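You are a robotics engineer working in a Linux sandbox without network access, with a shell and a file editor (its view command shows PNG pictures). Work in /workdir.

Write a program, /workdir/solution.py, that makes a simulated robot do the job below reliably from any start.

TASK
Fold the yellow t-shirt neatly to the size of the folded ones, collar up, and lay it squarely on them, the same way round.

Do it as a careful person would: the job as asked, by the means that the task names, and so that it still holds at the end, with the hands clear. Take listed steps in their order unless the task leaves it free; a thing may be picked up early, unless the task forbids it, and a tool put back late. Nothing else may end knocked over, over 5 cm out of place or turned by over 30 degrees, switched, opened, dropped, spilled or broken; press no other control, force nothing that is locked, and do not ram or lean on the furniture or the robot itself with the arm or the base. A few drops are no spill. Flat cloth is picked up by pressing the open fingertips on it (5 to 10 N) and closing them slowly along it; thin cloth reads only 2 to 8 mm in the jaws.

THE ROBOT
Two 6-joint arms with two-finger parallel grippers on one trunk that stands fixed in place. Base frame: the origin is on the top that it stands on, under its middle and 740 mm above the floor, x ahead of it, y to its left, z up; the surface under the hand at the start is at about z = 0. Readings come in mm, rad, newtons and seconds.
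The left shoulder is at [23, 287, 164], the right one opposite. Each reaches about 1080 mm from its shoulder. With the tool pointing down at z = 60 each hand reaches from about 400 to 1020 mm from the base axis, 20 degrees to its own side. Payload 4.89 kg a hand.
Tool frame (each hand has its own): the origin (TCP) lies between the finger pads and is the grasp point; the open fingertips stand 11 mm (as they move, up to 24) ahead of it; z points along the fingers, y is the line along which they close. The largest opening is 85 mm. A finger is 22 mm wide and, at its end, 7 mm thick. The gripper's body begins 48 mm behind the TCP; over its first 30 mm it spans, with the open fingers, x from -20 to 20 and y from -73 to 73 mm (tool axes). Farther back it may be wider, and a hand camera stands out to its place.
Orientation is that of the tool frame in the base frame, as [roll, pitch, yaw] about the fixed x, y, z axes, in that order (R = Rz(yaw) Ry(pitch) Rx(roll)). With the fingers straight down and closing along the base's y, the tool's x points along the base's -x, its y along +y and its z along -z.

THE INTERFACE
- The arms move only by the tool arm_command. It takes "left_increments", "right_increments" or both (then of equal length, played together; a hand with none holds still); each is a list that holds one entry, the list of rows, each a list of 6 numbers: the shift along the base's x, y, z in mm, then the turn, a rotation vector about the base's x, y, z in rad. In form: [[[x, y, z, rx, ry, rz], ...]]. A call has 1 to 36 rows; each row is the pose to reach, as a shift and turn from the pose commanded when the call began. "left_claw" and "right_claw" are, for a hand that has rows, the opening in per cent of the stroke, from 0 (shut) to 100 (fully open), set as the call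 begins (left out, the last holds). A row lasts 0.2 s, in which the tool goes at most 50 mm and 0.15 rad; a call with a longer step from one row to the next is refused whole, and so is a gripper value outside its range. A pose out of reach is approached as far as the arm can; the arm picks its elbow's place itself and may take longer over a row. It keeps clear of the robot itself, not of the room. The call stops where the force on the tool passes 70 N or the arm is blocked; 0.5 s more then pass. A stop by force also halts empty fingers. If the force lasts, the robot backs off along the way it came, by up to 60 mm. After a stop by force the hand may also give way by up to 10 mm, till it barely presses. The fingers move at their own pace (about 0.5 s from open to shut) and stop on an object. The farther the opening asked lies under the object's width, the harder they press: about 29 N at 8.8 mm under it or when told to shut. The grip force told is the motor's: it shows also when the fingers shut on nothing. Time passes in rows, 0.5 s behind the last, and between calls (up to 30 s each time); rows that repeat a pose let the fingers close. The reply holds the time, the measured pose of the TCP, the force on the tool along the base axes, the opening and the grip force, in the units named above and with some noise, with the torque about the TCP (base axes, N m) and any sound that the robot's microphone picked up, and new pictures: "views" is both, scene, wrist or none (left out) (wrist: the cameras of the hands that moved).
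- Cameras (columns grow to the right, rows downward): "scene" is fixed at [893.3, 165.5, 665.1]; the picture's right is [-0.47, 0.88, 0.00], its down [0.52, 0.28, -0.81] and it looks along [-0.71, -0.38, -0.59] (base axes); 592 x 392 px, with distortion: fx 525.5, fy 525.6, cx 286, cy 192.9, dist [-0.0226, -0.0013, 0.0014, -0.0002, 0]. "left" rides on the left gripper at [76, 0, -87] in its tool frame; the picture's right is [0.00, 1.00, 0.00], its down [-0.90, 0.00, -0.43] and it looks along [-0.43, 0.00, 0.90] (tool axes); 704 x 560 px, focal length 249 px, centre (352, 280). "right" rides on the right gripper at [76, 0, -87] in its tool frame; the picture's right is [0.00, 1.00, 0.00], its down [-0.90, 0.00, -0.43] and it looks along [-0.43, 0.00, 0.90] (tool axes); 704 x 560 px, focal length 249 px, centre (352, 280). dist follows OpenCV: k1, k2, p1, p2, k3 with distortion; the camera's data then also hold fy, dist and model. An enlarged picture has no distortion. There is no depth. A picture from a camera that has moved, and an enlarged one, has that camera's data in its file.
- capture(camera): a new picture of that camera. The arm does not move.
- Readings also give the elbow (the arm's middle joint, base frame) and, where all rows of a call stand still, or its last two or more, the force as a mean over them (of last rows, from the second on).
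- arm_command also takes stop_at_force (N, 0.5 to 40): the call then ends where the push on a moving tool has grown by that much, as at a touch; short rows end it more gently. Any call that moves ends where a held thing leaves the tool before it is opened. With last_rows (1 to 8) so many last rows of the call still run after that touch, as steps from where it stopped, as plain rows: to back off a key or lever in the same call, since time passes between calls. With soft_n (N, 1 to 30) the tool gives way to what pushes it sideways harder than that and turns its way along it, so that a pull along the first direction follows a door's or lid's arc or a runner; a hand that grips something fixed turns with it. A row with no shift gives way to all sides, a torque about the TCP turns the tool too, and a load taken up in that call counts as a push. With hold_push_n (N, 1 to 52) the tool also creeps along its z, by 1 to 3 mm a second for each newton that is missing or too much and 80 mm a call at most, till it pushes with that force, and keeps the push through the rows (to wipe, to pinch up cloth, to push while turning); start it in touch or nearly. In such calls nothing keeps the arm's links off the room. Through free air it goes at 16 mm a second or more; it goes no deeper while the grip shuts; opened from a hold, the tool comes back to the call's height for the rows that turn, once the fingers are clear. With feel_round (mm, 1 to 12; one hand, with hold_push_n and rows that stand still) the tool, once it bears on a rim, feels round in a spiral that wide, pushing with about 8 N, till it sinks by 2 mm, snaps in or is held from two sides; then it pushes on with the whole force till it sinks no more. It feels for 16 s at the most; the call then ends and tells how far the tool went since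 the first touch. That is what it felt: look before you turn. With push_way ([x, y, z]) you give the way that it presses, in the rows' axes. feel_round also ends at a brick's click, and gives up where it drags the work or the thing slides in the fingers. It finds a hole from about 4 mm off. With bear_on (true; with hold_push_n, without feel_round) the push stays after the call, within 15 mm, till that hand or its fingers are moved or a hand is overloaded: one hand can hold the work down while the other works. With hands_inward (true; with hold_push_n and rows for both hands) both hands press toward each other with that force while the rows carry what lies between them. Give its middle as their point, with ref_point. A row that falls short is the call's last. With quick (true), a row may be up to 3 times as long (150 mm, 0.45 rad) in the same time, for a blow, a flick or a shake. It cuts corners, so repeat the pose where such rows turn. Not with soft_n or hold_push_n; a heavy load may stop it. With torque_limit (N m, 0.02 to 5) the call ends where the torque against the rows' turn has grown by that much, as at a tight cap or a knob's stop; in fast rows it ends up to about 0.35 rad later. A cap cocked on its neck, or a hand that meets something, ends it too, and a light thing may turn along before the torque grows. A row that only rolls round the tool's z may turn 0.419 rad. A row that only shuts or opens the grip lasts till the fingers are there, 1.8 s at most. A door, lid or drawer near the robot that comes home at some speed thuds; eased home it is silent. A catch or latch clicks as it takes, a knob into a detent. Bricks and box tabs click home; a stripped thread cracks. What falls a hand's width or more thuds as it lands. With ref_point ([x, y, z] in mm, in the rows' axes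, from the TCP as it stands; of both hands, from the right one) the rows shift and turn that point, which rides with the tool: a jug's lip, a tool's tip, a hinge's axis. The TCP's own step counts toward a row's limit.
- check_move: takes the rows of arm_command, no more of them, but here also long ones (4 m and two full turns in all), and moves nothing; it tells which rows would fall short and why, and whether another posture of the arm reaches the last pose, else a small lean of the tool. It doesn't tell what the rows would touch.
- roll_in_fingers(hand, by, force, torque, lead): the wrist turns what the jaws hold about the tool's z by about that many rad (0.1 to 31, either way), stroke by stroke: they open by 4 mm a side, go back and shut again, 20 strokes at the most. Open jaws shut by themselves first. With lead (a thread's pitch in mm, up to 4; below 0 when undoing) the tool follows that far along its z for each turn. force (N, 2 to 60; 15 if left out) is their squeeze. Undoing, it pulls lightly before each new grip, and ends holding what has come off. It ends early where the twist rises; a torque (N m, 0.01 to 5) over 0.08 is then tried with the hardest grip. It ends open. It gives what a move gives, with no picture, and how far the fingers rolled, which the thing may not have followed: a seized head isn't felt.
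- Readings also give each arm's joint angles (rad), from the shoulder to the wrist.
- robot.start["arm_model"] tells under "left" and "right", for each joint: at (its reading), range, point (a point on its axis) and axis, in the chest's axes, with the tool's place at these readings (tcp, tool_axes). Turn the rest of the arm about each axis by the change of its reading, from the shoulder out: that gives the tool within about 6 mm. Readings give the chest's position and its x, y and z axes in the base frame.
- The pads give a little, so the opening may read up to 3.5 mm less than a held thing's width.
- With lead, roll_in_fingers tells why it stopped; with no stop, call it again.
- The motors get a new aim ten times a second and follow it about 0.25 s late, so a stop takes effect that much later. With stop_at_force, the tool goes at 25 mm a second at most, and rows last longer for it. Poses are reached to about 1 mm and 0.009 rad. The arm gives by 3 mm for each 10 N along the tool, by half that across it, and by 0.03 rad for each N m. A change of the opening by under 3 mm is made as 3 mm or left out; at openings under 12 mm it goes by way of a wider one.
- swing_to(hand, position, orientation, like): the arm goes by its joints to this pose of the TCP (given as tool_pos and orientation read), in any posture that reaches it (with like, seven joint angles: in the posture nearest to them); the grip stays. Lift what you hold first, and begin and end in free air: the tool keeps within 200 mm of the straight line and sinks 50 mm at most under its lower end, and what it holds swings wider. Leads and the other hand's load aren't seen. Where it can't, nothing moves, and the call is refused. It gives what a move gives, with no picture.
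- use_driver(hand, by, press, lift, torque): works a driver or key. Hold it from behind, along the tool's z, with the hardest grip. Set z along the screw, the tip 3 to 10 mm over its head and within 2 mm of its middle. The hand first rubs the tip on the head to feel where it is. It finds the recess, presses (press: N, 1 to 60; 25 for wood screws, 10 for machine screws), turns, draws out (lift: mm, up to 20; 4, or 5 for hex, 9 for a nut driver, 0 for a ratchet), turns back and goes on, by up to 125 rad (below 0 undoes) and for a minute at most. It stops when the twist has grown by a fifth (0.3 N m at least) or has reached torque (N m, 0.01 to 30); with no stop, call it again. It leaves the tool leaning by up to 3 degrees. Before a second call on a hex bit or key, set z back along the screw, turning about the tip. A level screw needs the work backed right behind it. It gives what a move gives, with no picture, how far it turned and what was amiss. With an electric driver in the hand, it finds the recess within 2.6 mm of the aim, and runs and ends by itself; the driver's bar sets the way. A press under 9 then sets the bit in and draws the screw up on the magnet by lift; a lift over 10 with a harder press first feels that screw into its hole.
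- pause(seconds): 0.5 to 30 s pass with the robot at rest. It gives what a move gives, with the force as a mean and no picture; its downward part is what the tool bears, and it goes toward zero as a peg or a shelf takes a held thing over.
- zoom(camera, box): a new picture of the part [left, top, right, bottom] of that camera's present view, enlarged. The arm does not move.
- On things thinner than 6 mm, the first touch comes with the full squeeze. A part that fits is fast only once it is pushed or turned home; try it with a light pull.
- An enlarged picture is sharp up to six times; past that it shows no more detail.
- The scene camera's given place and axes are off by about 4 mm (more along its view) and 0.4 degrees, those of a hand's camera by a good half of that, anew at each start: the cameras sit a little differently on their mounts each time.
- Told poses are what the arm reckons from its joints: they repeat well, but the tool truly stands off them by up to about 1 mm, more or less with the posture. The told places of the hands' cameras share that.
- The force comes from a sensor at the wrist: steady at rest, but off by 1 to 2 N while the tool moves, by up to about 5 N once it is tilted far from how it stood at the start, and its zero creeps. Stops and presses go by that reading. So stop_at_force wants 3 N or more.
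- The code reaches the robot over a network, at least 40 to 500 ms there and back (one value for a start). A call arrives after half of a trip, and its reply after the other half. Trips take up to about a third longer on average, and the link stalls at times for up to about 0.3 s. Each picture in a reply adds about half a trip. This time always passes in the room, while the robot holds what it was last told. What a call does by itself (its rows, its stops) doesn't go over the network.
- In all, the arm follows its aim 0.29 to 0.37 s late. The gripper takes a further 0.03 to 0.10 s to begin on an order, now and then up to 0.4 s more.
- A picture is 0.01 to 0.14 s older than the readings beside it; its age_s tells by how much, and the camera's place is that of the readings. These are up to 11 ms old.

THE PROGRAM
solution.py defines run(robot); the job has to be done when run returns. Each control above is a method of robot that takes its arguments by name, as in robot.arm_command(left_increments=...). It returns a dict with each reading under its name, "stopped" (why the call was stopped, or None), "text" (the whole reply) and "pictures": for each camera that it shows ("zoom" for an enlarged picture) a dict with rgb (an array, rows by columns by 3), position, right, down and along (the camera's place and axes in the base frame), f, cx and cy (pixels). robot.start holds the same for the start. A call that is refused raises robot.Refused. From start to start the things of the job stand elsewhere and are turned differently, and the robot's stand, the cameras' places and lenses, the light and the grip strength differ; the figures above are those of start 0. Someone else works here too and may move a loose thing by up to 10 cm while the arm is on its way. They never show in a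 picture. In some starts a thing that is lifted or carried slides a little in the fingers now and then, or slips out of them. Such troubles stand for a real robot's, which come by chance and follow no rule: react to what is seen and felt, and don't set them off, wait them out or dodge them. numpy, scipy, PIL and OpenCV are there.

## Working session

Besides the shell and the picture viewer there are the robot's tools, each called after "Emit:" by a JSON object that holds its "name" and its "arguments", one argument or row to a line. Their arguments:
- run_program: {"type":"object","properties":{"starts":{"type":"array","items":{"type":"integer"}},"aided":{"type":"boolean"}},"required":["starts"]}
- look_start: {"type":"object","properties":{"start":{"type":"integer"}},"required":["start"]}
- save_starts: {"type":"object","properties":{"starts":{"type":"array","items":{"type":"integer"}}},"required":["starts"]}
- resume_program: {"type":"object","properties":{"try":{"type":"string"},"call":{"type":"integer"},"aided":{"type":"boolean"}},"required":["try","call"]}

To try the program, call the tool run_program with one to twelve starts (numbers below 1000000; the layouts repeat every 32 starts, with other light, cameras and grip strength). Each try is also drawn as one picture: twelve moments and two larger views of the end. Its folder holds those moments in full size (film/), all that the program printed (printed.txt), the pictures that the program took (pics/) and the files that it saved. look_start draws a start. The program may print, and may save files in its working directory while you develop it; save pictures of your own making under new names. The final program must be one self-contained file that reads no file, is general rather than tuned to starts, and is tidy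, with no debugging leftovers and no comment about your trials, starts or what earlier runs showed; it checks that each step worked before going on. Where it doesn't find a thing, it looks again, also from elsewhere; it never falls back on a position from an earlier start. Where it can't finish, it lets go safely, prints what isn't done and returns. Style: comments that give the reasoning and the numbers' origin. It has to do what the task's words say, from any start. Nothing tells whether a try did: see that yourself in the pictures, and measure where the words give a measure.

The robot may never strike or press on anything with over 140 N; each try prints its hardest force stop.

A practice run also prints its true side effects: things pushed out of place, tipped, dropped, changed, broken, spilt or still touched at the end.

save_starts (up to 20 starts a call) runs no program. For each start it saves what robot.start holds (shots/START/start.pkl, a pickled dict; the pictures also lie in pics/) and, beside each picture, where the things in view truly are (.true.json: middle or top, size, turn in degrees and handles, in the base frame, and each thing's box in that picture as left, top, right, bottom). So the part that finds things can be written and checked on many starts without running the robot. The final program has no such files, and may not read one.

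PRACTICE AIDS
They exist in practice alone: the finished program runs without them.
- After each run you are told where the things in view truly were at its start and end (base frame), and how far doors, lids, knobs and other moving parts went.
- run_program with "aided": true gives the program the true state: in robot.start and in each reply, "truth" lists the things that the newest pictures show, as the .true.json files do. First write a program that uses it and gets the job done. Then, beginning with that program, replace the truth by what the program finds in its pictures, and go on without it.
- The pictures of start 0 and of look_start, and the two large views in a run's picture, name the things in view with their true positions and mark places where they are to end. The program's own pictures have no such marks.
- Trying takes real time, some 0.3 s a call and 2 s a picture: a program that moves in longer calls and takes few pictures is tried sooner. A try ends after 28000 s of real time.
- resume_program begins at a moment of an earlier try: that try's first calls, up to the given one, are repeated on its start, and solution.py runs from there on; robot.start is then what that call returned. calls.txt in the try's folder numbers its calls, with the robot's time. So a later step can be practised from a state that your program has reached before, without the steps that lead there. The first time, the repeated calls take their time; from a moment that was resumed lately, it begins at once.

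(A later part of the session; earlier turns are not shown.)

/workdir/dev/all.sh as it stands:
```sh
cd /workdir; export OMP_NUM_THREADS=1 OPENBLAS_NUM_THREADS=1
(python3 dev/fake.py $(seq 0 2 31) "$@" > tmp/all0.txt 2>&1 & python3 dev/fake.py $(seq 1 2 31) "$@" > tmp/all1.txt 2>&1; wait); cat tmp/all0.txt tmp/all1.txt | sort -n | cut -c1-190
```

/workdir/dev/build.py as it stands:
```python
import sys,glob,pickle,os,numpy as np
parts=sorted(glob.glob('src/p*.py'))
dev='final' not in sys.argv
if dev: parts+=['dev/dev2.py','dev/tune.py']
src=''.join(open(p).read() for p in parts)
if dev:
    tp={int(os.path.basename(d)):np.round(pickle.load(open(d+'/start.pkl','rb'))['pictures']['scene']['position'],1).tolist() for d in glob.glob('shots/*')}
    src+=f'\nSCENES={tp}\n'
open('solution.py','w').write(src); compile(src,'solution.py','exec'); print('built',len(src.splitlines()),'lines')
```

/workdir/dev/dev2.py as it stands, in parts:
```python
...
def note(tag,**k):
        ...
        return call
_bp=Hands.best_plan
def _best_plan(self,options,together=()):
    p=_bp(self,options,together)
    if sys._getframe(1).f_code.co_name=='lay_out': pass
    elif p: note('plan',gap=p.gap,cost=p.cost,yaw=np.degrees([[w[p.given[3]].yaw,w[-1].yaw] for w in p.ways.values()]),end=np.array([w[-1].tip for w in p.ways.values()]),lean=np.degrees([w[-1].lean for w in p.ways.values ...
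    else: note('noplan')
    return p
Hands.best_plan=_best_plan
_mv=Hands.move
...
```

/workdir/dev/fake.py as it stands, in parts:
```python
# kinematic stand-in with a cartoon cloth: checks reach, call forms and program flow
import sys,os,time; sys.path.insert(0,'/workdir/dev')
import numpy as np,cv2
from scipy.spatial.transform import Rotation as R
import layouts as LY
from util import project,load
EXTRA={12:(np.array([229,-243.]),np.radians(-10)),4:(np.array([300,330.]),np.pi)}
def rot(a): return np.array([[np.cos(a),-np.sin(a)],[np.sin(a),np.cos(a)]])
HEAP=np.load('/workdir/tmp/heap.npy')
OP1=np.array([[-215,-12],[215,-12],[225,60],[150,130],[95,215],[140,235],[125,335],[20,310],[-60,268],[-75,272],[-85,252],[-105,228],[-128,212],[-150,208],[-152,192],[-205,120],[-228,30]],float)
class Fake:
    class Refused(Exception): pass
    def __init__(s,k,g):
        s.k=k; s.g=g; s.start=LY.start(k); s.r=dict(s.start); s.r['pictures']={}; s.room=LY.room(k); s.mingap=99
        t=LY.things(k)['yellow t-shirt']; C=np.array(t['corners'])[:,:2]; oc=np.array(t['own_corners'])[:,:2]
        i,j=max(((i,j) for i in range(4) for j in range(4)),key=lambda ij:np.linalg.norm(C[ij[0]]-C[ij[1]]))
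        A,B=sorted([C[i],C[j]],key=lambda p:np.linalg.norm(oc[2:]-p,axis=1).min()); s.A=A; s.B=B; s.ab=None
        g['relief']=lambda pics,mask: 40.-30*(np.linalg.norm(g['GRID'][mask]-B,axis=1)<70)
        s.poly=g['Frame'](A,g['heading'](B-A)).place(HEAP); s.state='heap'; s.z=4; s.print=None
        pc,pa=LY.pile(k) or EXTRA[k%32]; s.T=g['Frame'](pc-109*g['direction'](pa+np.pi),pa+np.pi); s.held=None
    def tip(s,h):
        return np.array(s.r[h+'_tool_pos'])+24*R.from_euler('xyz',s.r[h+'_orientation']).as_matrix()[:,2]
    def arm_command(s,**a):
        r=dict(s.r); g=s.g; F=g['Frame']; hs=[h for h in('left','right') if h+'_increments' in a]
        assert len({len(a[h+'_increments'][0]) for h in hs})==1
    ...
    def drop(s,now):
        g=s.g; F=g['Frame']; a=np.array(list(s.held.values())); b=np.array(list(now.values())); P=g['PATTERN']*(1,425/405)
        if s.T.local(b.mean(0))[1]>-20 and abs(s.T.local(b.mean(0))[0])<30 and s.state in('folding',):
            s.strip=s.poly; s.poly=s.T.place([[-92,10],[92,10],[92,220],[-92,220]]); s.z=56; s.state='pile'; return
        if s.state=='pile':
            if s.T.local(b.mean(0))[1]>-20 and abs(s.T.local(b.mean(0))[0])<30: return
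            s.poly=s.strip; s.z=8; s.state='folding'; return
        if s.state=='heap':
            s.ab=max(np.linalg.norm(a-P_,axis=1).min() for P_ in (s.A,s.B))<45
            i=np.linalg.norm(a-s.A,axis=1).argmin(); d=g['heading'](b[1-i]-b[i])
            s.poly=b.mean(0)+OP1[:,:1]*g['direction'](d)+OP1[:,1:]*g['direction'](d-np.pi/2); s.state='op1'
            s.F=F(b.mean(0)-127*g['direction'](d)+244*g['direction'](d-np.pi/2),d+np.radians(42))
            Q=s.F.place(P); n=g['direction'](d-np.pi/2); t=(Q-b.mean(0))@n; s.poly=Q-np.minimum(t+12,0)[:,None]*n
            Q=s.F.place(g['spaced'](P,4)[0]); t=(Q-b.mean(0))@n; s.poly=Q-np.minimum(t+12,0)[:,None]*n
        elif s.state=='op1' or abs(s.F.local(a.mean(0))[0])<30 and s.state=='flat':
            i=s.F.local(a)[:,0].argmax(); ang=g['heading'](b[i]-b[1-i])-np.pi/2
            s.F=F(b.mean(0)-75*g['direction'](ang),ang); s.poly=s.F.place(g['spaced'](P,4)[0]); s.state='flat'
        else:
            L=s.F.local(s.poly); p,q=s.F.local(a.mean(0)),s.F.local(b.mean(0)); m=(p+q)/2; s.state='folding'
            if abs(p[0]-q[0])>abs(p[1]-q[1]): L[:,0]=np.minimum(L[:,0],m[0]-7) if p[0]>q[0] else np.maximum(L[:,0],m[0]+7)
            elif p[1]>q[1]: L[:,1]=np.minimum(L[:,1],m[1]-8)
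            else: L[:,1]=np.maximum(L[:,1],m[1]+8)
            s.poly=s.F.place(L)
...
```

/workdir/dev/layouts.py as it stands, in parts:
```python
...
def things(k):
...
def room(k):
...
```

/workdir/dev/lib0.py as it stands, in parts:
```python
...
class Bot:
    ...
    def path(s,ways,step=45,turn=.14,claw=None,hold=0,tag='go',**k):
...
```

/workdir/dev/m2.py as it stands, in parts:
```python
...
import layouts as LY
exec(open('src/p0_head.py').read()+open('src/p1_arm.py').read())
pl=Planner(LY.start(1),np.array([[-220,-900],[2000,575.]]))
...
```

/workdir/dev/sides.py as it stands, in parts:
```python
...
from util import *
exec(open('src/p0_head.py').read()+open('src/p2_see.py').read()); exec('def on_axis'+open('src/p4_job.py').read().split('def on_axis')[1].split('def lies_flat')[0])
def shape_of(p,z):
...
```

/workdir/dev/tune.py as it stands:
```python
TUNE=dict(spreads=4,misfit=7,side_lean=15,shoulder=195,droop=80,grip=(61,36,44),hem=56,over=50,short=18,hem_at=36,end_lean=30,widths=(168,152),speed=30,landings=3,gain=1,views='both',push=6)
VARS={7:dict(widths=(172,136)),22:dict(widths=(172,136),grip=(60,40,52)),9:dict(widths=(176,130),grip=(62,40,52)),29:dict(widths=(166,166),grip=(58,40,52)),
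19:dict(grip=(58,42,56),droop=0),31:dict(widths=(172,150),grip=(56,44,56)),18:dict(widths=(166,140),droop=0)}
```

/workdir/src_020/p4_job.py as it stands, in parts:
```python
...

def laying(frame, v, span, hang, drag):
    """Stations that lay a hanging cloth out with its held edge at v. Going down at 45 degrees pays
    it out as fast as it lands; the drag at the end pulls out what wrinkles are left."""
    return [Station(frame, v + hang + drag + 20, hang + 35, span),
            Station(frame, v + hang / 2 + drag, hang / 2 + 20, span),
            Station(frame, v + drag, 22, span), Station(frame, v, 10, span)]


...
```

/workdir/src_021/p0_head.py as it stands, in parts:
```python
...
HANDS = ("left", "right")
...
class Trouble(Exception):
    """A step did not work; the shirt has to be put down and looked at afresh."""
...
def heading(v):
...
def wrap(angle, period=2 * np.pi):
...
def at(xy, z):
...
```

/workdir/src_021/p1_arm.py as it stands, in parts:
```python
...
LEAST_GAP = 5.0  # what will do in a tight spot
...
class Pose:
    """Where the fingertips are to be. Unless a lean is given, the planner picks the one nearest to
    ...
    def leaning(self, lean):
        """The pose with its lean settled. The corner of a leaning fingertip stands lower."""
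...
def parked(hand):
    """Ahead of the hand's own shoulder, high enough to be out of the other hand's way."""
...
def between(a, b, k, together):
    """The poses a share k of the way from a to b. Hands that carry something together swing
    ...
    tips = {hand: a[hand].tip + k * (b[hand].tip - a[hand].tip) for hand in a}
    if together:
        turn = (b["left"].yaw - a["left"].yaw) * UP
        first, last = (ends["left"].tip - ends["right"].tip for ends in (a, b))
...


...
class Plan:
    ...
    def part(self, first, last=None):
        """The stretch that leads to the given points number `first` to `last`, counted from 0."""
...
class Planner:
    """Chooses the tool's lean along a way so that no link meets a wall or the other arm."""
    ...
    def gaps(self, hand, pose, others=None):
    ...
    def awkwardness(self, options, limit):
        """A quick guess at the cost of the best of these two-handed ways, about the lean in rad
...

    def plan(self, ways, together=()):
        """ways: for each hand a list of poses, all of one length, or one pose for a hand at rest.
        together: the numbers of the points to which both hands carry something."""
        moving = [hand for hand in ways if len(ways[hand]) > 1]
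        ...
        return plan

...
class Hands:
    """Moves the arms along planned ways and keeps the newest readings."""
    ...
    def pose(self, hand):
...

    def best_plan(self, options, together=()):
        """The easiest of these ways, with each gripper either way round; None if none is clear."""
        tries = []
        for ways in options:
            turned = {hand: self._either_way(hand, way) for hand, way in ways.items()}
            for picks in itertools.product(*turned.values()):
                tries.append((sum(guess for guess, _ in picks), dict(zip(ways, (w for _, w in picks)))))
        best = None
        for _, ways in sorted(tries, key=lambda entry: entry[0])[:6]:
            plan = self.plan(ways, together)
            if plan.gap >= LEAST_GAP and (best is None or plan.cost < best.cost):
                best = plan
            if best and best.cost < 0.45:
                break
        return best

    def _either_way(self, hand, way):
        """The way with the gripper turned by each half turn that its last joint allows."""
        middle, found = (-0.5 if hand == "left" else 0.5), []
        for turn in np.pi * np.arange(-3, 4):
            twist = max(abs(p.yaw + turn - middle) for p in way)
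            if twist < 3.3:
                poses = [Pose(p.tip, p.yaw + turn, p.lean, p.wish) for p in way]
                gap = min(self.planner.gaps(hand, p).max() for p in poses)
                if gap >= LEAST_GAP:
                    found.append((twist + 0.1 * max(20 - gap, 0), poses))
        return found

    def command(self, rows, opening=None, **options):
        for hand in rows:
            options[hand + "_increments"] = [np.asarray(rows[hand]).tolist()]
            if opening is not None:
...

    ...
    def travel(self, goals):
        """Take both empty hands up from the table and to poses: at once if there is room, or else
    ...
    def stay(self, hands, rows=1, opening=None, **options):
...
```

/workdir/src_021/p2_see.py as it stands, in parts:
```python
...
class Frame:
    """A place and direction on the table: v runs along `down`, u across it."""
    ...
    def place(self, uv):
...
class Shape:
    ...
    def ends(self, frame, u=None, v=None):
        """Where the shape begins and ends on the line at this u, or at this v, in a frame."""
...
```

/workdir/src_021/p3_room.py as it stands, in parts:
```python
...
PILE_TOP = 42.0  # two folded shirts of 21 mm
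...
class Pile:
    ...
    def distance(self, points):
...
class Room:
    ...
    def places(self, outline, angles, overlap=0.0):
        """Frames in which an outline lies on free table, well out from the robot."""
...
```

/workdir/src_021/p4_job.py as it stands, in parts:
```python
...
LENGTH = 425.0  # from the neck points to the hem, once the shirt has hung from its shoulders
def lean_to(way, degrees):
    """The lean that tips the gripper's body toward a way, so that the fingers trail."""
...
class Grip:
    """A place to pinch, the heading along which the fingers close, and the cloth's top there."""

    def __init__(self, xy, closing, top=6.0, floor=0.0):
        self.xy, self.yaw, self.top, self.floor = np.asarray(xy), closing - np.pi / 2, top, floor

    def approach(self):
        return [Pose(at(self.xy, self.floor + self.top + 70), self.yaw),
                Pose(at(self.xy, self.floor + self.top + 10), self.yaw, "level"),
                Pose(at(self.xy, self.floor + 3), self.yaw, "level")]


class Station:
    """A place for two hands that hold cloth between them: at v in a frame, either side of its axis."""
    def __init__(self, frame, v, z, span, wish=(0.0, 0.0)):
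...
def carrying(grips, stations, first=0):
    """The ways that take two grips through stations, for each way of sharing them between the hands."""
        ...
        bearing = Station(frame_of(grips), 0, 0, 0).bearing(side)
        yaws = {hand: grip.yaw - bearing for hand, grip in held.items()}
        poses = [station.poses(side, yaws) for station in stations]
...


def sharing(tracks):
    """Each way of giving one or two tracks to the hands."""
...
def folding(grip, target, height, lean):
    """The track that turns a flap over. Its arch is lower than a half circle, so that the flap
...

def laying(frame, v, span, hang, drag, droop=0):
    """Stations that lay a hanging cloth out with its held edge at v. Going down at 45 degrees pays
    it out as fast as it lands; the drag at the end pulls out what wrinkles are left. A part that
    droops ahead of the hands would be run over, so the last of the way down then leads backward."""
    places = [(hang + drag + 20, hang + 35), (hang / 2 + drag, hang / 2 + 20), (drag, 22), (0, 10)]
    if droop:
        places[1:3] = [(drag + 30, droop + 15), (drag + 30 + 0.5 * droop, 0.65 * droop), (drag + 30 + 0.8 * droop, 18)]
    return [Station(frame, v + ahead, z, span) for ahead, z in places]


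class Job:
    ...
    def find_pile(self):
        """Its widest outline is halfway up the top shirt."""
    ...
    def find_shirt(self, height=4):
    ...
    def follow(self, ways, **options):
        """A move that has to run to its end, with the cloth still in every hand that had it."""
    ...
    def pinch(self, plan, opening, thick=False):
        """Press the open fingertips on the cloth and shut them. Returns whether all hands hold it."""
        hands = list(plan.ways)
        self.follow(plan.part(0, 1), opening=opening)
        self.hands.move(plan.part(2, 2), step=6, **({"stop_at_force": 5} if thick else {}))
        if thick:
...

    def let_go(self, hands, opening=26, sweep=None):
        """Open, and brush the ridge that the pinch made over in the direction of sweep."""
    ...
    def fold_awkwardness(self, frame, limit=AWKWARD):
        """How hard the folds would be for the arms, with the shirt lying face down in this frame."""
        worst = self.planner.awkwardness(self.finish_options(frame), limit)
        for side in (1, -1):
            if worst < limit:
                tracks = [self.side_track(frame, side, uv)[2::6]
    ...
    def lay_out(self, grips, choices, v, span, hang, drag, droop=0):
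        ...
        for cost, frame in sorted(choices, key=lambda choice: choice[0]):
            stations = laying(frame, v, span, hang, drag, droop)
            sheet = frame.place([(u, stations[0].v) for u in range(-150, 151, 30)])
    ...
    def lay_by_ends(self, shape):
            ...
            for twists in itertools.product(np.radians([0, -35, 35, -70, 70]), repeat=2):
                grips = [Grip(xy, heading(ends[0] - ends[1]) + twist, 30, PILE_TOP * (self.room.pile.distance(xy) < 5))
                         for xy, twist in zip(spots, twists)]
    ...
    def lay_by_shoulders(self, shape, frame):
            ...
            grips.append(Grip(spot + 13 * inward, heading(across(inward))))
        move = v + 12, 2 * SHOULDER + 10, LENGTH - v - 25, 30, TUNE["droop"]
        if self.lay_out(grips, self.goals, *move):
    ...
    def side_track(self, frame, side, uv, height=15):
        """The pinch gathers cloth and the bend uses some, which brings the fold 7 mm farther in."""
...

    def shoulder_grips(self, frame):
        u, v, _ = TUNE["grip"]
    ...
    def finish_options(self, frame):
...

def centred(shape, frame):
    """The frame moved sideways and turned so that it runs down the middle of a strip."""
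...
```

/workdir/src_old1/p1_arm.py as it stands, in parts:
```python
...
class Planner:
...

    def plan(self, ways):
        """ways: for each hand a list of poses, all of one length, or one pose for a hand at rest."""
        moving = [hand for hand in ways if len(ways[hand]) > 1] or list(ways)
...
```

View /workdir/tmp/a.png

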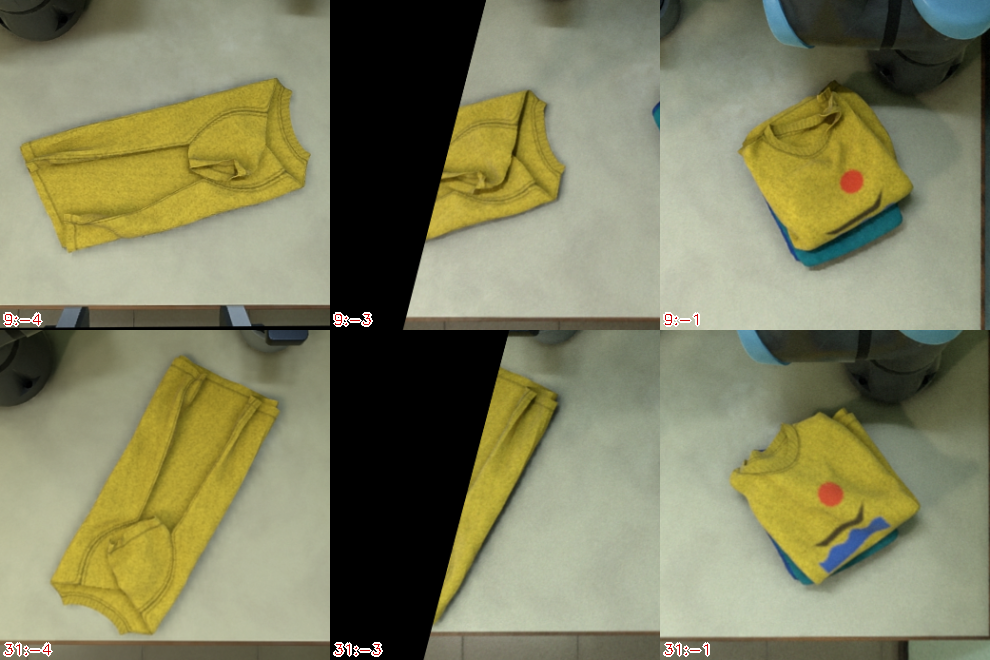

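```bash
cd /workdir; python3 - <<'EOF'
import re
p='src/p4_job.py'; s=open(p).read()
s=s.replace('''    def __init__(self, xy, closing, top=6.0, floor=0.0):
        self.xy, self.yaw, self.top, self.floor = np.asarray(xy), closing - np.pi / 2, top, floor

    def approach(self):
        return [Pose(at(self.xy, self.floor + self.top + 70), self.yaw),
                Pose(at(self.xy, self.floor + self.top + 10), self.yaw, "level"),
                Pose(at(self.xy, self.floor + 3), self.yaw, "level")]
''','''    def __init__(self, xy, closing, top=6.0, floor=0.0, tilt=(0.0, 0.0), twist=0.0):
        self.xy, self.top, self.floor, self.tilt = np.asarray(xy), top, floor, tilt
        self.yaw, self.twist = closing + twist - np.pi / 2, twist

    def approach(self):
        return [Pose(at(self.xy, self.floor + self.top + 70), self.yaw, wish=self.tilt),
                Pose(at(self.xy, self.floor + self.top + 10), self.yaw, "level", self.tilt),
                Pose(at(self.xy, self.floor + 3), self.yaw, "level", self.tilt)]
''')
s=s.replace("yaws = {hand: grip.yaw - bearing for hand, grip in held.items()}","yaws = {hand: grip.yaw - grip.twist - bearing for hand, grip in held.items()}")
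s=s.replace('''Grip(xy, heading(ends[0] - ends[1]) + twist, 30, PILE_TOP * (self.room.pile.distance(xy) < 5))''','''Grip(xy, heading(ends[0] - ends[1]), 30, PILE_TOP * (self.room.pile.distance(xy) < 5), twist=twist)''')
# no droop
s=s.replace('''def laying(frame, v, span, hang, drag, droop=0):''','''def laying(frame, v, span, hang, drag):''')
s=s.replace(''' what wrinkles are left. A part that
    droops ahead of the hands would be run over, so the last of the way down then leads backward."""''',''' what wrinkles are left."""''')
s=s.replace('''    if droop:
        places[1:3] = [(drag + 30, droop + 15), (drag + 30 + 0.5 * droop, 0.65 * droop), (drag + 30 + 0.8 * droop, 18)]
''','')
s=s.replace(", drag, droop=0):",", drag):").replace(", drag, droop)",", drag)").replace(', 30, TUNE["droop"]',', 30')
a=s.index("    def shoulder_grips"); b=s.index("def centred")
s=s[:a]+'''    def halving_tracks(self, frame, spots):
        fold = TUNE["fold"] + 5
        return [folding(Grip(frame.place((u, v)), frame.angle, 20), frame.place((np.sign(u) * 70, 2 * fold - v)), 24, 35)
                for u, v in spots]

    def halve(self, shape, frame):
        """Fold the hem over to the shoulders. The fingers take the flaps' corners with it."""
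        length = np.mean([shape.ends(frame, u=u)[1] for u in (-50, 0, 50)])
        note("strip", length=length, widths=np.array([shape.ends(frame, v=v) for v in (60, 150, 250, 380)]))
        spots = [(u, shape.ends(frame, u=u)[1] - 12) for u in shape.ends(frame, v=length - 28)[::-1] + (-20, 20)]
        plan = self.hands.best_plan(sharing(self.halving_tracks(frame, spots)))
        if not plan or not self.pinch(plan, 30, thick=True):
            raise Trouble("the hem cannot be taken")
        self.follow(plan.part(3), step=32)
        self.let_go(HANDS, sweep=-frame.down)
        self.spot = frame.place((0, 110))

    def onto_pile(self, frame, edge, first=0):
        """The ways that lift the package by its folded edge and lay it on the pile, collar first."""
        pile, (u, inset, _, tilt) = self.room.pile, TUNE["pack"]
        back = Frame(pile.frame.origin, pile.frame.angle + np.pi)
        start, hang, span = Frame(frame.place((0, edge - inset)), frame.angle), pile.length - 20, 2 * u
        wish, touch = lean_to(pile.frame.down, TUNE["end_lean"]), TUNE["touch"]
        stations = [Station(start, -40, 130, span), Station(start, -100, PILE_TOP + hang + 40, span),
                    Station(back, -touch, PILE_TOP + hang + 40, span), Station(back, -touch, PILE_TOP + hang, span),
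                    Station(back, -touch - hang / 2, PILE_TOP + hang / 2 + 20, span, wish / 2),
                    Station(back, 16 - pile.length, PILE_TOP + 22, span, wish)]
        stations = [stations[3], stations[5]] if first else stations
        grips = [Grip(start.place((side * u, 0)), frame.angle, 35, tilt=lean_to(frame.down, tilt)) for side in (1, -1)]
        if u:
            return list(carrying(grips, stations, first))
        track = grips[0].approach()[first:] + [
            Pose(at(s.frame.place((0, s.v)), s.z), grips[0].yaw + wrap(s.frame.angle - frame.angle), wish=s.wish)
            for s in stations]
        return sharing([track])

    def finish(self, shape, frame):
        frame = centred(shape, frame)
        self.halve(shape, frame)
        shape = self.find_shirt(15)
        edge = np.mean([frame.local(shape.outline)[:, 1].max() - 2])
        middle = shape.ends(frame, v=edge - 35).mean()
        note("package", v=np.array([shape.ends(frame, u=u) for u in (-70, 0, 70)]), edge=edge, u=np.array([shape.ends(frame, v=v) for v in (60, 120, edge - 35)]))
        frame = Frame(frame.place((middle, 0)), frame.angle)
        self.hands.travel({hand: parked(hand) for hand in HANDS})
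        plan = self.hands.best_plan(self.onto_pile(frame, edge), together=[5])
        if not plan or not self.pinch(plan, TUNE["pack"][2], thick=True):
            raise Trouble("the package cannot be taken")
        self.follow(plan.part(3, 5), step=40, views="both")
        self.follow(plan.part(6, 7), step=30, views="both")
        self.follow(plan.part(8), step=30, views="both")
        self.hands.stay(plan.ways, opening=26)
        self.spot = self.room.pile.centre
        away = self.room.pile.frame.down
        poses = {hand: self.hands.pose(hand) for hand in plan.ways}
        self.follow({hand: [Pose(p.tip + at(30 * away, 12), p.yaw, wish=p.lean), Pose(p.tip + at(45 * away, 70), p.yaw, wish=p.lean)]
                     for hand, p in poses.items()}, step=20)

    def neat(self):
        pile = self.room.pile
        shape = self.find_shirt(PILE_TOP + 14)
        local = pile.frame.local(shape.outline)
        off = np.r_[local.min(0) - (-pile.width / 2, 0), local.max(0) - (pile.width / 2, pile.length)]
        note("result", off=off, fill=100 * shape.area / np.prod(np.ptp(local, axis=0)), print=shape.print_area)
        return np.abs(off).max() < 20


'''+s[b:]
s=s.replace('''        worst = self.planner.awkwardness(self.finish_options(frame), limit)
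''','''        worst = self.planner.awkwardness(
            sharing([track[2::6] for track in self.halving_tracks(frame, [(70, LENGTH - 12), (-70, LENGTH - 12)])]), limit)
''')
open(p,'w').write(s)
open('dev/tune.py','w').write('''TUNE=dict(spreads=4,misfit=7,side_lean=15,shoulder=195,end_lean=35,widths=(172,160),fold=226,touch=8,pack=(55,10,50,25))
VARS={19:dict(pack=(55,8,50,0)),7:dict(pack=(55,24,36,0),fold=214),24:dict(pack=(65,10,50,25)),28:dict(pack=(55,15,60,35)),22:dict(pack=(50,14,44,15)),1:dict(pack=(65,12,50,0)),
4:dict(pack=(0,10,50,25)),9:dict(pack=(0,8,50,0)),18:dict(pack=(0,20,70,35)),0:dict(pack=(0,15,60,15)),29:dict(pack=(0,24,36,0),fold=214)}
''')
f=open('dev/fake.py').read()
f=f.replace("""if s.T.local(b.mean(0))[1]>-20 and abs(s.T.local(b.mean(0))[0])<30 and s.state in('folding',):""","""if 250>s.T.local(b.mean(0))[1]>-20 and abs(s.T.local(b.mean(0))[0])<30 and s.state in('folding',):""")
open('dev/fake.py','w').write(f)
EOF
python3 dev/build.py; export OMP_NUM_THREADS=1; (python3 dev/fake.py 13 19 7 24 28 22 > tmp/o1.txt 2>&1 & python3 dev/fake.py 1 4 9 18 0 29 > tmp/o2.txt 2>&1; wait); cat tmp/o1.txt tmp/o2.txt | cut -c1-220; grep -h "variant" tmp/f4/log.txt
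```

```text
built 1362 lines
13 AB 18s sim 156 ['222', '89'] cost 0.4 1.2 0.5 0.0 0.9 0.6 ['@ result off=[-1, 11, 1, 2] fill=99.7 print=0.0 cpu=18']
19 AB 25s sim 158 ['222', '104'] cost 0.4 1.0 0.8 0.3 0.6 0.6 ['@ result off=[0, 11, 0, 1] fill=99.8 print=0.0 cpu=24']
7 AB 12s sim 65 ['222', '135'] cost 0.4 1.8 X X ['@ trouble why=a side cannot be folded in cpu=11']
24 AB 22s sim 153 ['222', '149'] cost 1.1 1.5 1.4 0.4 1.4 1.2 ['@ result off=[-1, 11, 0, 1] fill=99.8 print=0.0 cpu=21']
28 AB 23s sim 155 ['222', '149'] cost 1.4 1.5 1.4 0.4 1.4 1.5 ['@ result off=[-1, 11, 1, 1] fill=99.7 print=0.0 cpu=23']
22 AB 16s sim 105 ['222', '240', '240'] cost 0.4 0.1 0.3 0.3 ['@ trouble why=the shirt does not come to lie flat cpu=15']
1 AB 24s sim 159 ['222', '104'] cost 0.5 1.3 0.5 0.1 1.0 0.9 ['@ result off=[0, 11, 0, 3] fill=99.9 print=0.0 cpu=23']
4 AB 27s sim 131 ['222', '104'] cost 0.7 1.3 0.5 0.1 1.0 ['']
9 AB 13s sim 65 ['222', '135'] cost 0.4 1.8 X X ['@ trouble why=a side cannot be folded in cpu=13']
18 AB 19s sim 107 ['222', '240', '240'] cost 0.4 0.1 0.3 0.3 ['@ trouble why=the shirt does not come to lie flat cpu=18']
0 AB 19s sim 112 ['222', '180'] cost 0.4 1.1 0.3 0.3 X ['@ trouble why=the hem cannot be taken cpu=18']
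29 AB 15s sim 70 ['222', '135'] cost 0.6 1.8 X X ['@ trouble why=a side cannot be folded in cpu=15']
variant 4 {'spreads': 4, 'misfit': 7, 'side_lean': 15, 'shoulder': 195, 'end_lean': 35, 'widths': (172, 160), 'fold': 226, 'touch': 8, 'pack': (0, 10, 50, 25)}
```

```bash
cd /workdir; cat dev/goals.py dev/why.py dev/layouts.py; tail -12 tmp/f4/log.txt | cut -c1-200; python3 - <<'EOF'
import sys; sys.path.insert(0,'dev')
import layouts as LY, numpy as np
for k in range(32):
    r=LY.room(k); p=LY.pile(k); t=LY.things(k)['yellow t-shirt']; C=np.array(t['corners'])[:,:2]
    print(k, np.round(np.clip(r['table'],-999,999)).astype(int).tolist(), 'wallx',int(min(r['walls'][1,0],2000)) if 'walls' in r else '', None if p is None else (np.round(p[0]).astype(int).tolist(), round(np.degrees(p[1]))), 'heap',np.round(C.mean(0)).astype(int).tolist())
EOF
```

```text
import sys,os; sys.path.insert(0,'/workdir/dev')
import numpy as np, fake
src=open('/workdir/solution.py').read(); os.chdir('/workdir/tmp')
for k in [a for a in sys.argv[1:] if '=' not in a]:
    g={}; exec(compile(src,'solution.py','exec'),g)
    for a in sys.argv[1:]:
        if '=' in a: g['TUNE'].update(eval('dict('+a+')'))
    j=g['Job'](fake.Fake(int(k),g)); j.find_pile(); j.choose_goals(); by={}
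    for c,f in j.goals: by.setdefault(round(np.degrees(f.angle)),[]).append((round(f.place((0,207))[1]),round(c,2)))
    print(k); [print('  ',a,sorted(v)) for a,v in sorted(by.items())]
# why is a plan refused: prints per-point gaps of the last best_plan call that failed
import sys,os; sys.path.insert(0,'/workdir/dev')
import numpy as np, fake, io, contextlib
src=open('/workdir/solution.py').read(); os.chdir('/workdir/tmp')
g={}; exec(compile(src,'solution.py','exec'),g)
for a in sys.argv[2:]: g['TUNE'].update(eval('dict('+a+')'))
H=g['Hands']; bp=H.best_plan
def parts(pl,h,p,o):
    arm=pl.arms[h]; A=g['Arm']; c,room=arm.balls(p.tip[None],p.axes()[None],p.yaw); bg=g['ball_gap']; M=g['MAST']
    mv=c[:,A.NAMES!='base']; r=A.RADII[A.NAMES!='base',None]; up=~np.isin(A.NAMES,('base','fingers')); ou=A.HAND|(A.NAMES=='wrist2')
    d=dict(reach=room[0],wall=min((mv[:,:,:2]-r-pl.walls[0]).min(),(pl.walls[1]-r-mv[:,:,:2]).min()),table=(c[:,up,2]-A.RADII[up]).min(),mast=bg(c,A.RADII,M[None,:,:3],M[:,3])[0],other=bg(c,A.GUARDED,o,A.GUARDED)[0],own=bg(c[:,ou],A.RADII[ou],c[:,A.ROOT],A.RADII[A.ROOT])[0]-32)
    return ' '.join(f'{k}={v:.0f}' for k,v in d.items() if v<16)
def best_plan(self,options,together=()):
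    options=list(options); plans=[]; pl=self.plan
    def spy(*a): plans.append(pl(*a)); return plans[-1]
    self.plan=spy; p=bp(self,options,together); del self.plan
    if p is None and sys._getframe(1).f_code.co_name!='lay_out':
        print('FAILED in',sys._getframe(1).f_code.co_name,'options',len(options),'gaps',[round(q.gap) for q in plans],'pile',np.round(JOB[0].room.pile.centre),round(np.degrees(JOB[0].room.pile.frame.angle)),'walls',self.planner.walls.tolist())
        if plans:
            q=max(plans,key=lambda q:q.gap); hs=list(q.ways)
            for i in range(len(q.ways[hs[0]])):
                P={h:(q.ways[h][i] if h in hs else self.pose(h)) for h in g['HANDS']}
                t=[parts(self.planner,h,P[h],self.planner.balls(g['other_than'](h),P[g['other_than'](h)])) for h in hs]
                if any(t): print('  ',i,q.given.index(i)-1 if i in q.given else '',*[f"{h[0]} {np.round(P[h].tip).astype(int).tolist()} y{np.degrees(P[h].yaw):.0f} l{np.round(np.degrees(P[h].lean)).astype(int).tolist()} {x} |" for h,x in zip(hs,t)])
        else:
            for ways in options:
                for h,w in ways.items():
                    for turn in (-1,0,1,2,-2): print('  ',h,turn,round(np.degrees(w[0].yaw)+180*turn),[round(self.planner.gaps(h,g['Pose'](p.tip,p.yaw+np.pi*turn,p.lean,p.wish)).max()) for p in w])
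    return p
H.best_plan=best_plan
JOB=[]; ji=g['Job'].__init__
def init(s,r): ji(s,r); JOB.append(s)
g['Job'].__init__=init
g['run'](fake.Fake(int(sys.argv[1]),g))
import json,pickle,numpy as np
EDGE={k:560 for k in range(32)}; EDGE.update({k:510 for k in (1,3,4,5,8,11,16,17,23,24,25,28,31)}); EDGE.update({14:460,20:460})
SIDE={}
for w,ks in ((525,(0,7,8,9,13,15,19,21,24,26,28,29)),(575,(1,4,11,17,25,31)),(625,(2,10,14,18,22,27)),(675,(3,)),(725,(20,30)),(775,(5,16)),(876,(23,))):
    for k in ks: SIDE[k]=w
def things(k):
    th={}
    for c in ('scene','left','right'):
        for t in json.load(open(f'/workdir/shots/{k}/pics/000_{c}.true.json'))['things']: th[t['name']]=t
    return th
def start(k): return pickle.load(open(f'/workdir/shots/{k}/start.pkl','rb'))
def room(k):
    k%=32
    if k in (6,12): return dict(walls=np.array([[-2000,-520],[730,2000.]]),table=np.array([[-65,-520],[730,2000.]]))
    return dict(walls=np.array([[EDGE[k]-795,-2000],[2000.,SIDE[k]]]),table=np.array([[EDGE[k]-795,-2000],[EDGE[k],SIDE[k]]],float))
if __name__=='__main__':
    for k in range(32):
        th=things(k); t=th.get('folded teal t-shirt'); y=th['yellow t-shirt']
        print(k,EDGE[k],SIDE.get(k),t and {a:b for a,b in t.items() if a in('centre','middle','yaw','turn','yaw_deg')},y['centre'][:2])
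    print(t)
def pile(k):
    k%=32
    for j in (k,k+32,k+64,k+96):
        try: t=things(j).get('folded teal t-shirt')
        except FileNotFoundError: continue
        if t: return np.array(t['centre'][:2]),np.radians(t['yaw']+90)
    plan = self.plan(ways, together)
  File "solution.py", line 377, in plan
    return self.planner.plan({h: [self.pose(h)] + list(ways.get(h, [])) for h in HANDS}, together)
           ~~~~~~~~~~~~~~~~~^^^^^^^^^^^^^^^^^^^^^^^^^^^^^^^^^^^^^^^^^^^^^^^^^^^^^^^^^^^^^^^^^^^^^^
  File "solution.py", line 324, in plan
    for poses in [between(a, b, k / count, i in together) for k in range(1, count)] + [b]:
                  ~~~~~~~^^^^^^^^^^^^^^^^^^^^^^^^^^^^^^^^
  File "solution.py", line 194, in between
    turn = (b["left"].yaw - a["left"].yaw) * UP
            ~^^^^^^^^
KeyError: 'left'

0 [[-235, -999], [560, 525]] wallx 2000 ([279, 293], 212) heap [372, -54]
1 [[-285, -999], [510, 575]] wallx 2000 ([338, 373], 194) heap [249, 17]
2 [[-235, -999], [560, 625]] wallx 2000 ([298, 342], 150) heap [335, 117]
3 [[-285, -999], [510, 675]] wallx 2000 ([274, 549], 177) heap [281, 102]
4 [[-285, -999], [510, 575]] wallx 2000 None heap [244, -6]
5 [[-285, -999], [510, 775]] wallx 2000 ([285, 553], 189) heap [261, 244]
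6 [[-65, -520], [730, 999]] wallx 730 ([256, -247], -31) heap [206, 46]
7 [[-235, -999], [560, 525]] wallx 2000 ([412, 228], 188) heap [369, -18]
8 [[-285, -999], [510, 525]] wallx 2000 ([287, 251], 175) heap [310, 4]
9 [[-235, -999], [560, 525]] wallx 2000 ([276, 277], 205) heap [318, -96]
10 [[-235, -999], [560, 625]] wallx 2000 ([323, 428], 151) heap [317, 122]
11 [[-285, -999], [510, 575]] wallx 2000 ([303, 441], 188) heap [226, 67]
12 [[-65, -520], [730, 999]] wallx 730 None heap [193, 56]
13 [[-235, -999], [560, 525]] wallx 2000 ([372, 292], 186) heap [310, -21]
14 [[-335, -999], [460, 625]] wallx 2000 ([307, 479], 191) heap [198, 34]
15 [[-235, -999], [560, 525]] wallx 2000 ([300, 351], 191) heap [380, -67]
16 [[-285, -999], [510, 775]] wallx 2000 ([313, 523], 151) heap [288, 263]
17 [[-285, -999], [510, 575]] wallx 2000 ([281, 324], 192) heap [363, -8]
18 [[-235, -999], [560, 625]] wallx 2000 ([321, 408], 198) heap [304, 36]
19 [[-235, -999], [560, 525]] wallx 2000 ([371, 338], 170) heap [321, -80]
20 [[-335, -999], [460, 725]] wallx 2000 ([244, 601], 184) heap [202, 146]
21 [[-235, -999], [560, 525]] wallx 2000 ([317, 385], 185) heap [295, 20]
22 [[-235, -999], [560, 625]] wallx 2000 ([313, 344], 184) heap [309, 98]
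23 [[-285, -999], [510, 876]] wallx 2000 ([238, 646], 151) heap [294, 373]
24 [[-285, -999], [510, 525]] wallx 2000 ([365, 287], 182) heap [220, -74]
25 [[-285, -999], [510, 575]] wallx 2000 ([336, 285], 161) heap [338, 52]
26 [[-235, -999], [560, 525]] wallx 2000 ([282, 238], 157) heap [329, -43]
27 [[-235, -999], [560, 625]] wallx 2000 ([284, 334], 164) heap [273, 108]
28 [[-285, -999], [510, 525]] wallx 2000 ([352, 281], 185) heap [252, 17]
29 [[-235, -999], [560, 525]] wallx 2000 ([306, 251], 191) heap [310, 30]
30 [[-235, -999], [560, 725]] wallx 2000 ([354, 528], 156) heap [309, 198]
31 [[-285, -999], [510, 575]] wallx 2000 ([289, 305], 207) heap [251, 76]
```

```bash
cd /workdir; python3 - <<'EOF'
p='src/p1_arm.py'; s=open(p).read()
a=s.index("    def best_plan(self, options"); b=s.index("    def command(self")
s=s[:a]+s[b:]
new='''    def best_plan(self, options, together=()):
        """The easiest of these ways, with each gripper either way round; None if none is clear.
        The hands begin at the first poses, and one that has no way stays parked."""
        tries = []
        for ways in options:
            turned = {hand: self._either_way(hand, way) for hand, way in ways.items()}
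            for picks in itertools.product(*turned.values()):
                tries.append((sum(guess for guess, _ in picks), dict(zip(ways, (w for _, w in picks)))))
        best = None
        for _, ways in sorted(tries, key=lambda entry: entry[0])[:6]:
            plan = self.plan({h: ways[h][:1] + ways[h] if h in ways else [parked(h).leaning(np.zeros(2))]
                              for h in HANDS}, together)
            if plan.gap >= LEAST_GAP and (best is None or plan.cost < best.cost):
                best = plan
            if best and best.cost < 0.45:
                break
        return best

    def _either_way(self, hand, way):
        """The way with the gripper turned by each half turn that its last joint allows."""
        middle, found = (-0.5 if hand == "left" else 0.5), []
        for turn in np.pi * np.arange(-3, 4):
            twist = max(abs(p.yaw + turn - middle) for p in way)
            if twist < 3.3:
                poses = [Pose(p.tip, p.yaw + turn, p.lean, p.wish) for p in way]
                gap = min(self.gaps(hand, p).max() for p in poses)
                if gap >= LEAST_GAP:
                    found.append((twist + 0.1 * max(20 - gap, 0), poses))
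        return found

    def plan(self, ways, together=()):'''
s=s.replace("    def plan(self, ways, together=()):\n        \"\"\"ways: for each","@@@\n        \"\"\"ways: for each").replace("@@@",new)
s=s.replace('''    def plan(self, ways, together=()):
        return self.planner.plan({h: [self.pose(h)] + list(ways.get(h, [])) for h in HANDS}, together)''','''    def plan(self, ways):
        return self.planner.plan({h: [self.pose(h)] + list(ways.get(h, [])) for h in HANDS})''')
s=s.replace("    if together:\n        turn","    if together and len(a) == 2:\n        turn")
open(p,'w').write(s)
p='src/p4_job.py'; s=open(p).read()
s=s.replace("self.hands.best_plan","self.planner.best_plan")
s=s.replace('''        self.follow(plan.part(0, 1), opening=opening)
''','''        self.hands.travel({hand: plan.ways[hand][1] if hand in hands else parked(hand) for hand in HANDS})
        self.follow(plan.part(1, 1), opening=opening)
''')
s=s.replace('''        self.hands.travel({hand: parked(hand) for hand in HANDS})
''','')
open(p,'w').write(s)
p='dev/dev2.py'; s=open(p).read()
s=s.replace("_bp=Hands.best_plan","_bp=Planner.best_plan").replace("Hands.best_plan=_best_plan","Planner.best_plan=_best_plan").replace("co_name=='lay_out'","co_name in('lay_out','fold_cost','<module>','ev')")
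open(p,'w').write(s)
open('dev/goals.py','w').write('''import sys,os,time; sys.path.insert(0,'/workdir/dev')
import numpy as np, fake
src=open('/workdir/solution.py').read(); os.chdir('/workdir/tmp')
def ev(o,t=()):
    p=j.planner.best_plan(o,t); return p.cost if p else 9
for k in [a for a in sys.argv[1:] if '=' not in a]:
    g={}; exec(compile(src,'solution.py','exec'),g); T=g['TUNE']
    j=g['Job'](fake.Fake(int(k),g)); j.find_pile(); L=g['LENGTH']; t0=time.time()
    outline=g['PATTERN']*(1,L/405); print('layout',k)
    for ang in range(0,360,15):
        fs=list(j.room.places(outline,[np.radians(ang)],15)); row=[]
        for f in fs[::2]:
            c=[]
            for side in (1,-1):
                c.append(ev(g['sharing']([j.side_track(f,side,uv) for uv in ((side*229,127),(side*140,L-18))])))
                if c[-1]>8: break
            if max(c)<8: c.append(ev(g['sharing'](j.halving_tracks(f,[(70,L-12),(-70,L-12)]))))
            if max(c)<8:
                for u in (55,0): T['pack']=(u,10,50,25); c.append(ev(j.onto_pile(f,226),[5]))
            if len(c)>2: row.append(f"{f.place((0,207))[1]:.0f}:"+'/'.join('X' if x>8 else f'{x:.1f}' for x in c))
        if row: print('  ',ang,'  '.join(row))
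    print('  ',round(time.time()-t0),'s',flush=True)
''')
EOF
python3 dev/build.py; export OMP_NUM_THREADS=1; (python3 dev/goals.py 0 7 3 11 > tmp/o1.txt 2>&1 & python3 dev/goals.py 14 6 23 21 > tmp/o2.txt 2>&1; wait); cat tmp/o1.txt tmp/o2.txt | cut -c1-200
```

```text
built 1364 lines
Still running in the background as job /tmp/bash_jobs.1000/3dfa066d9d91 (pid 9830).
```

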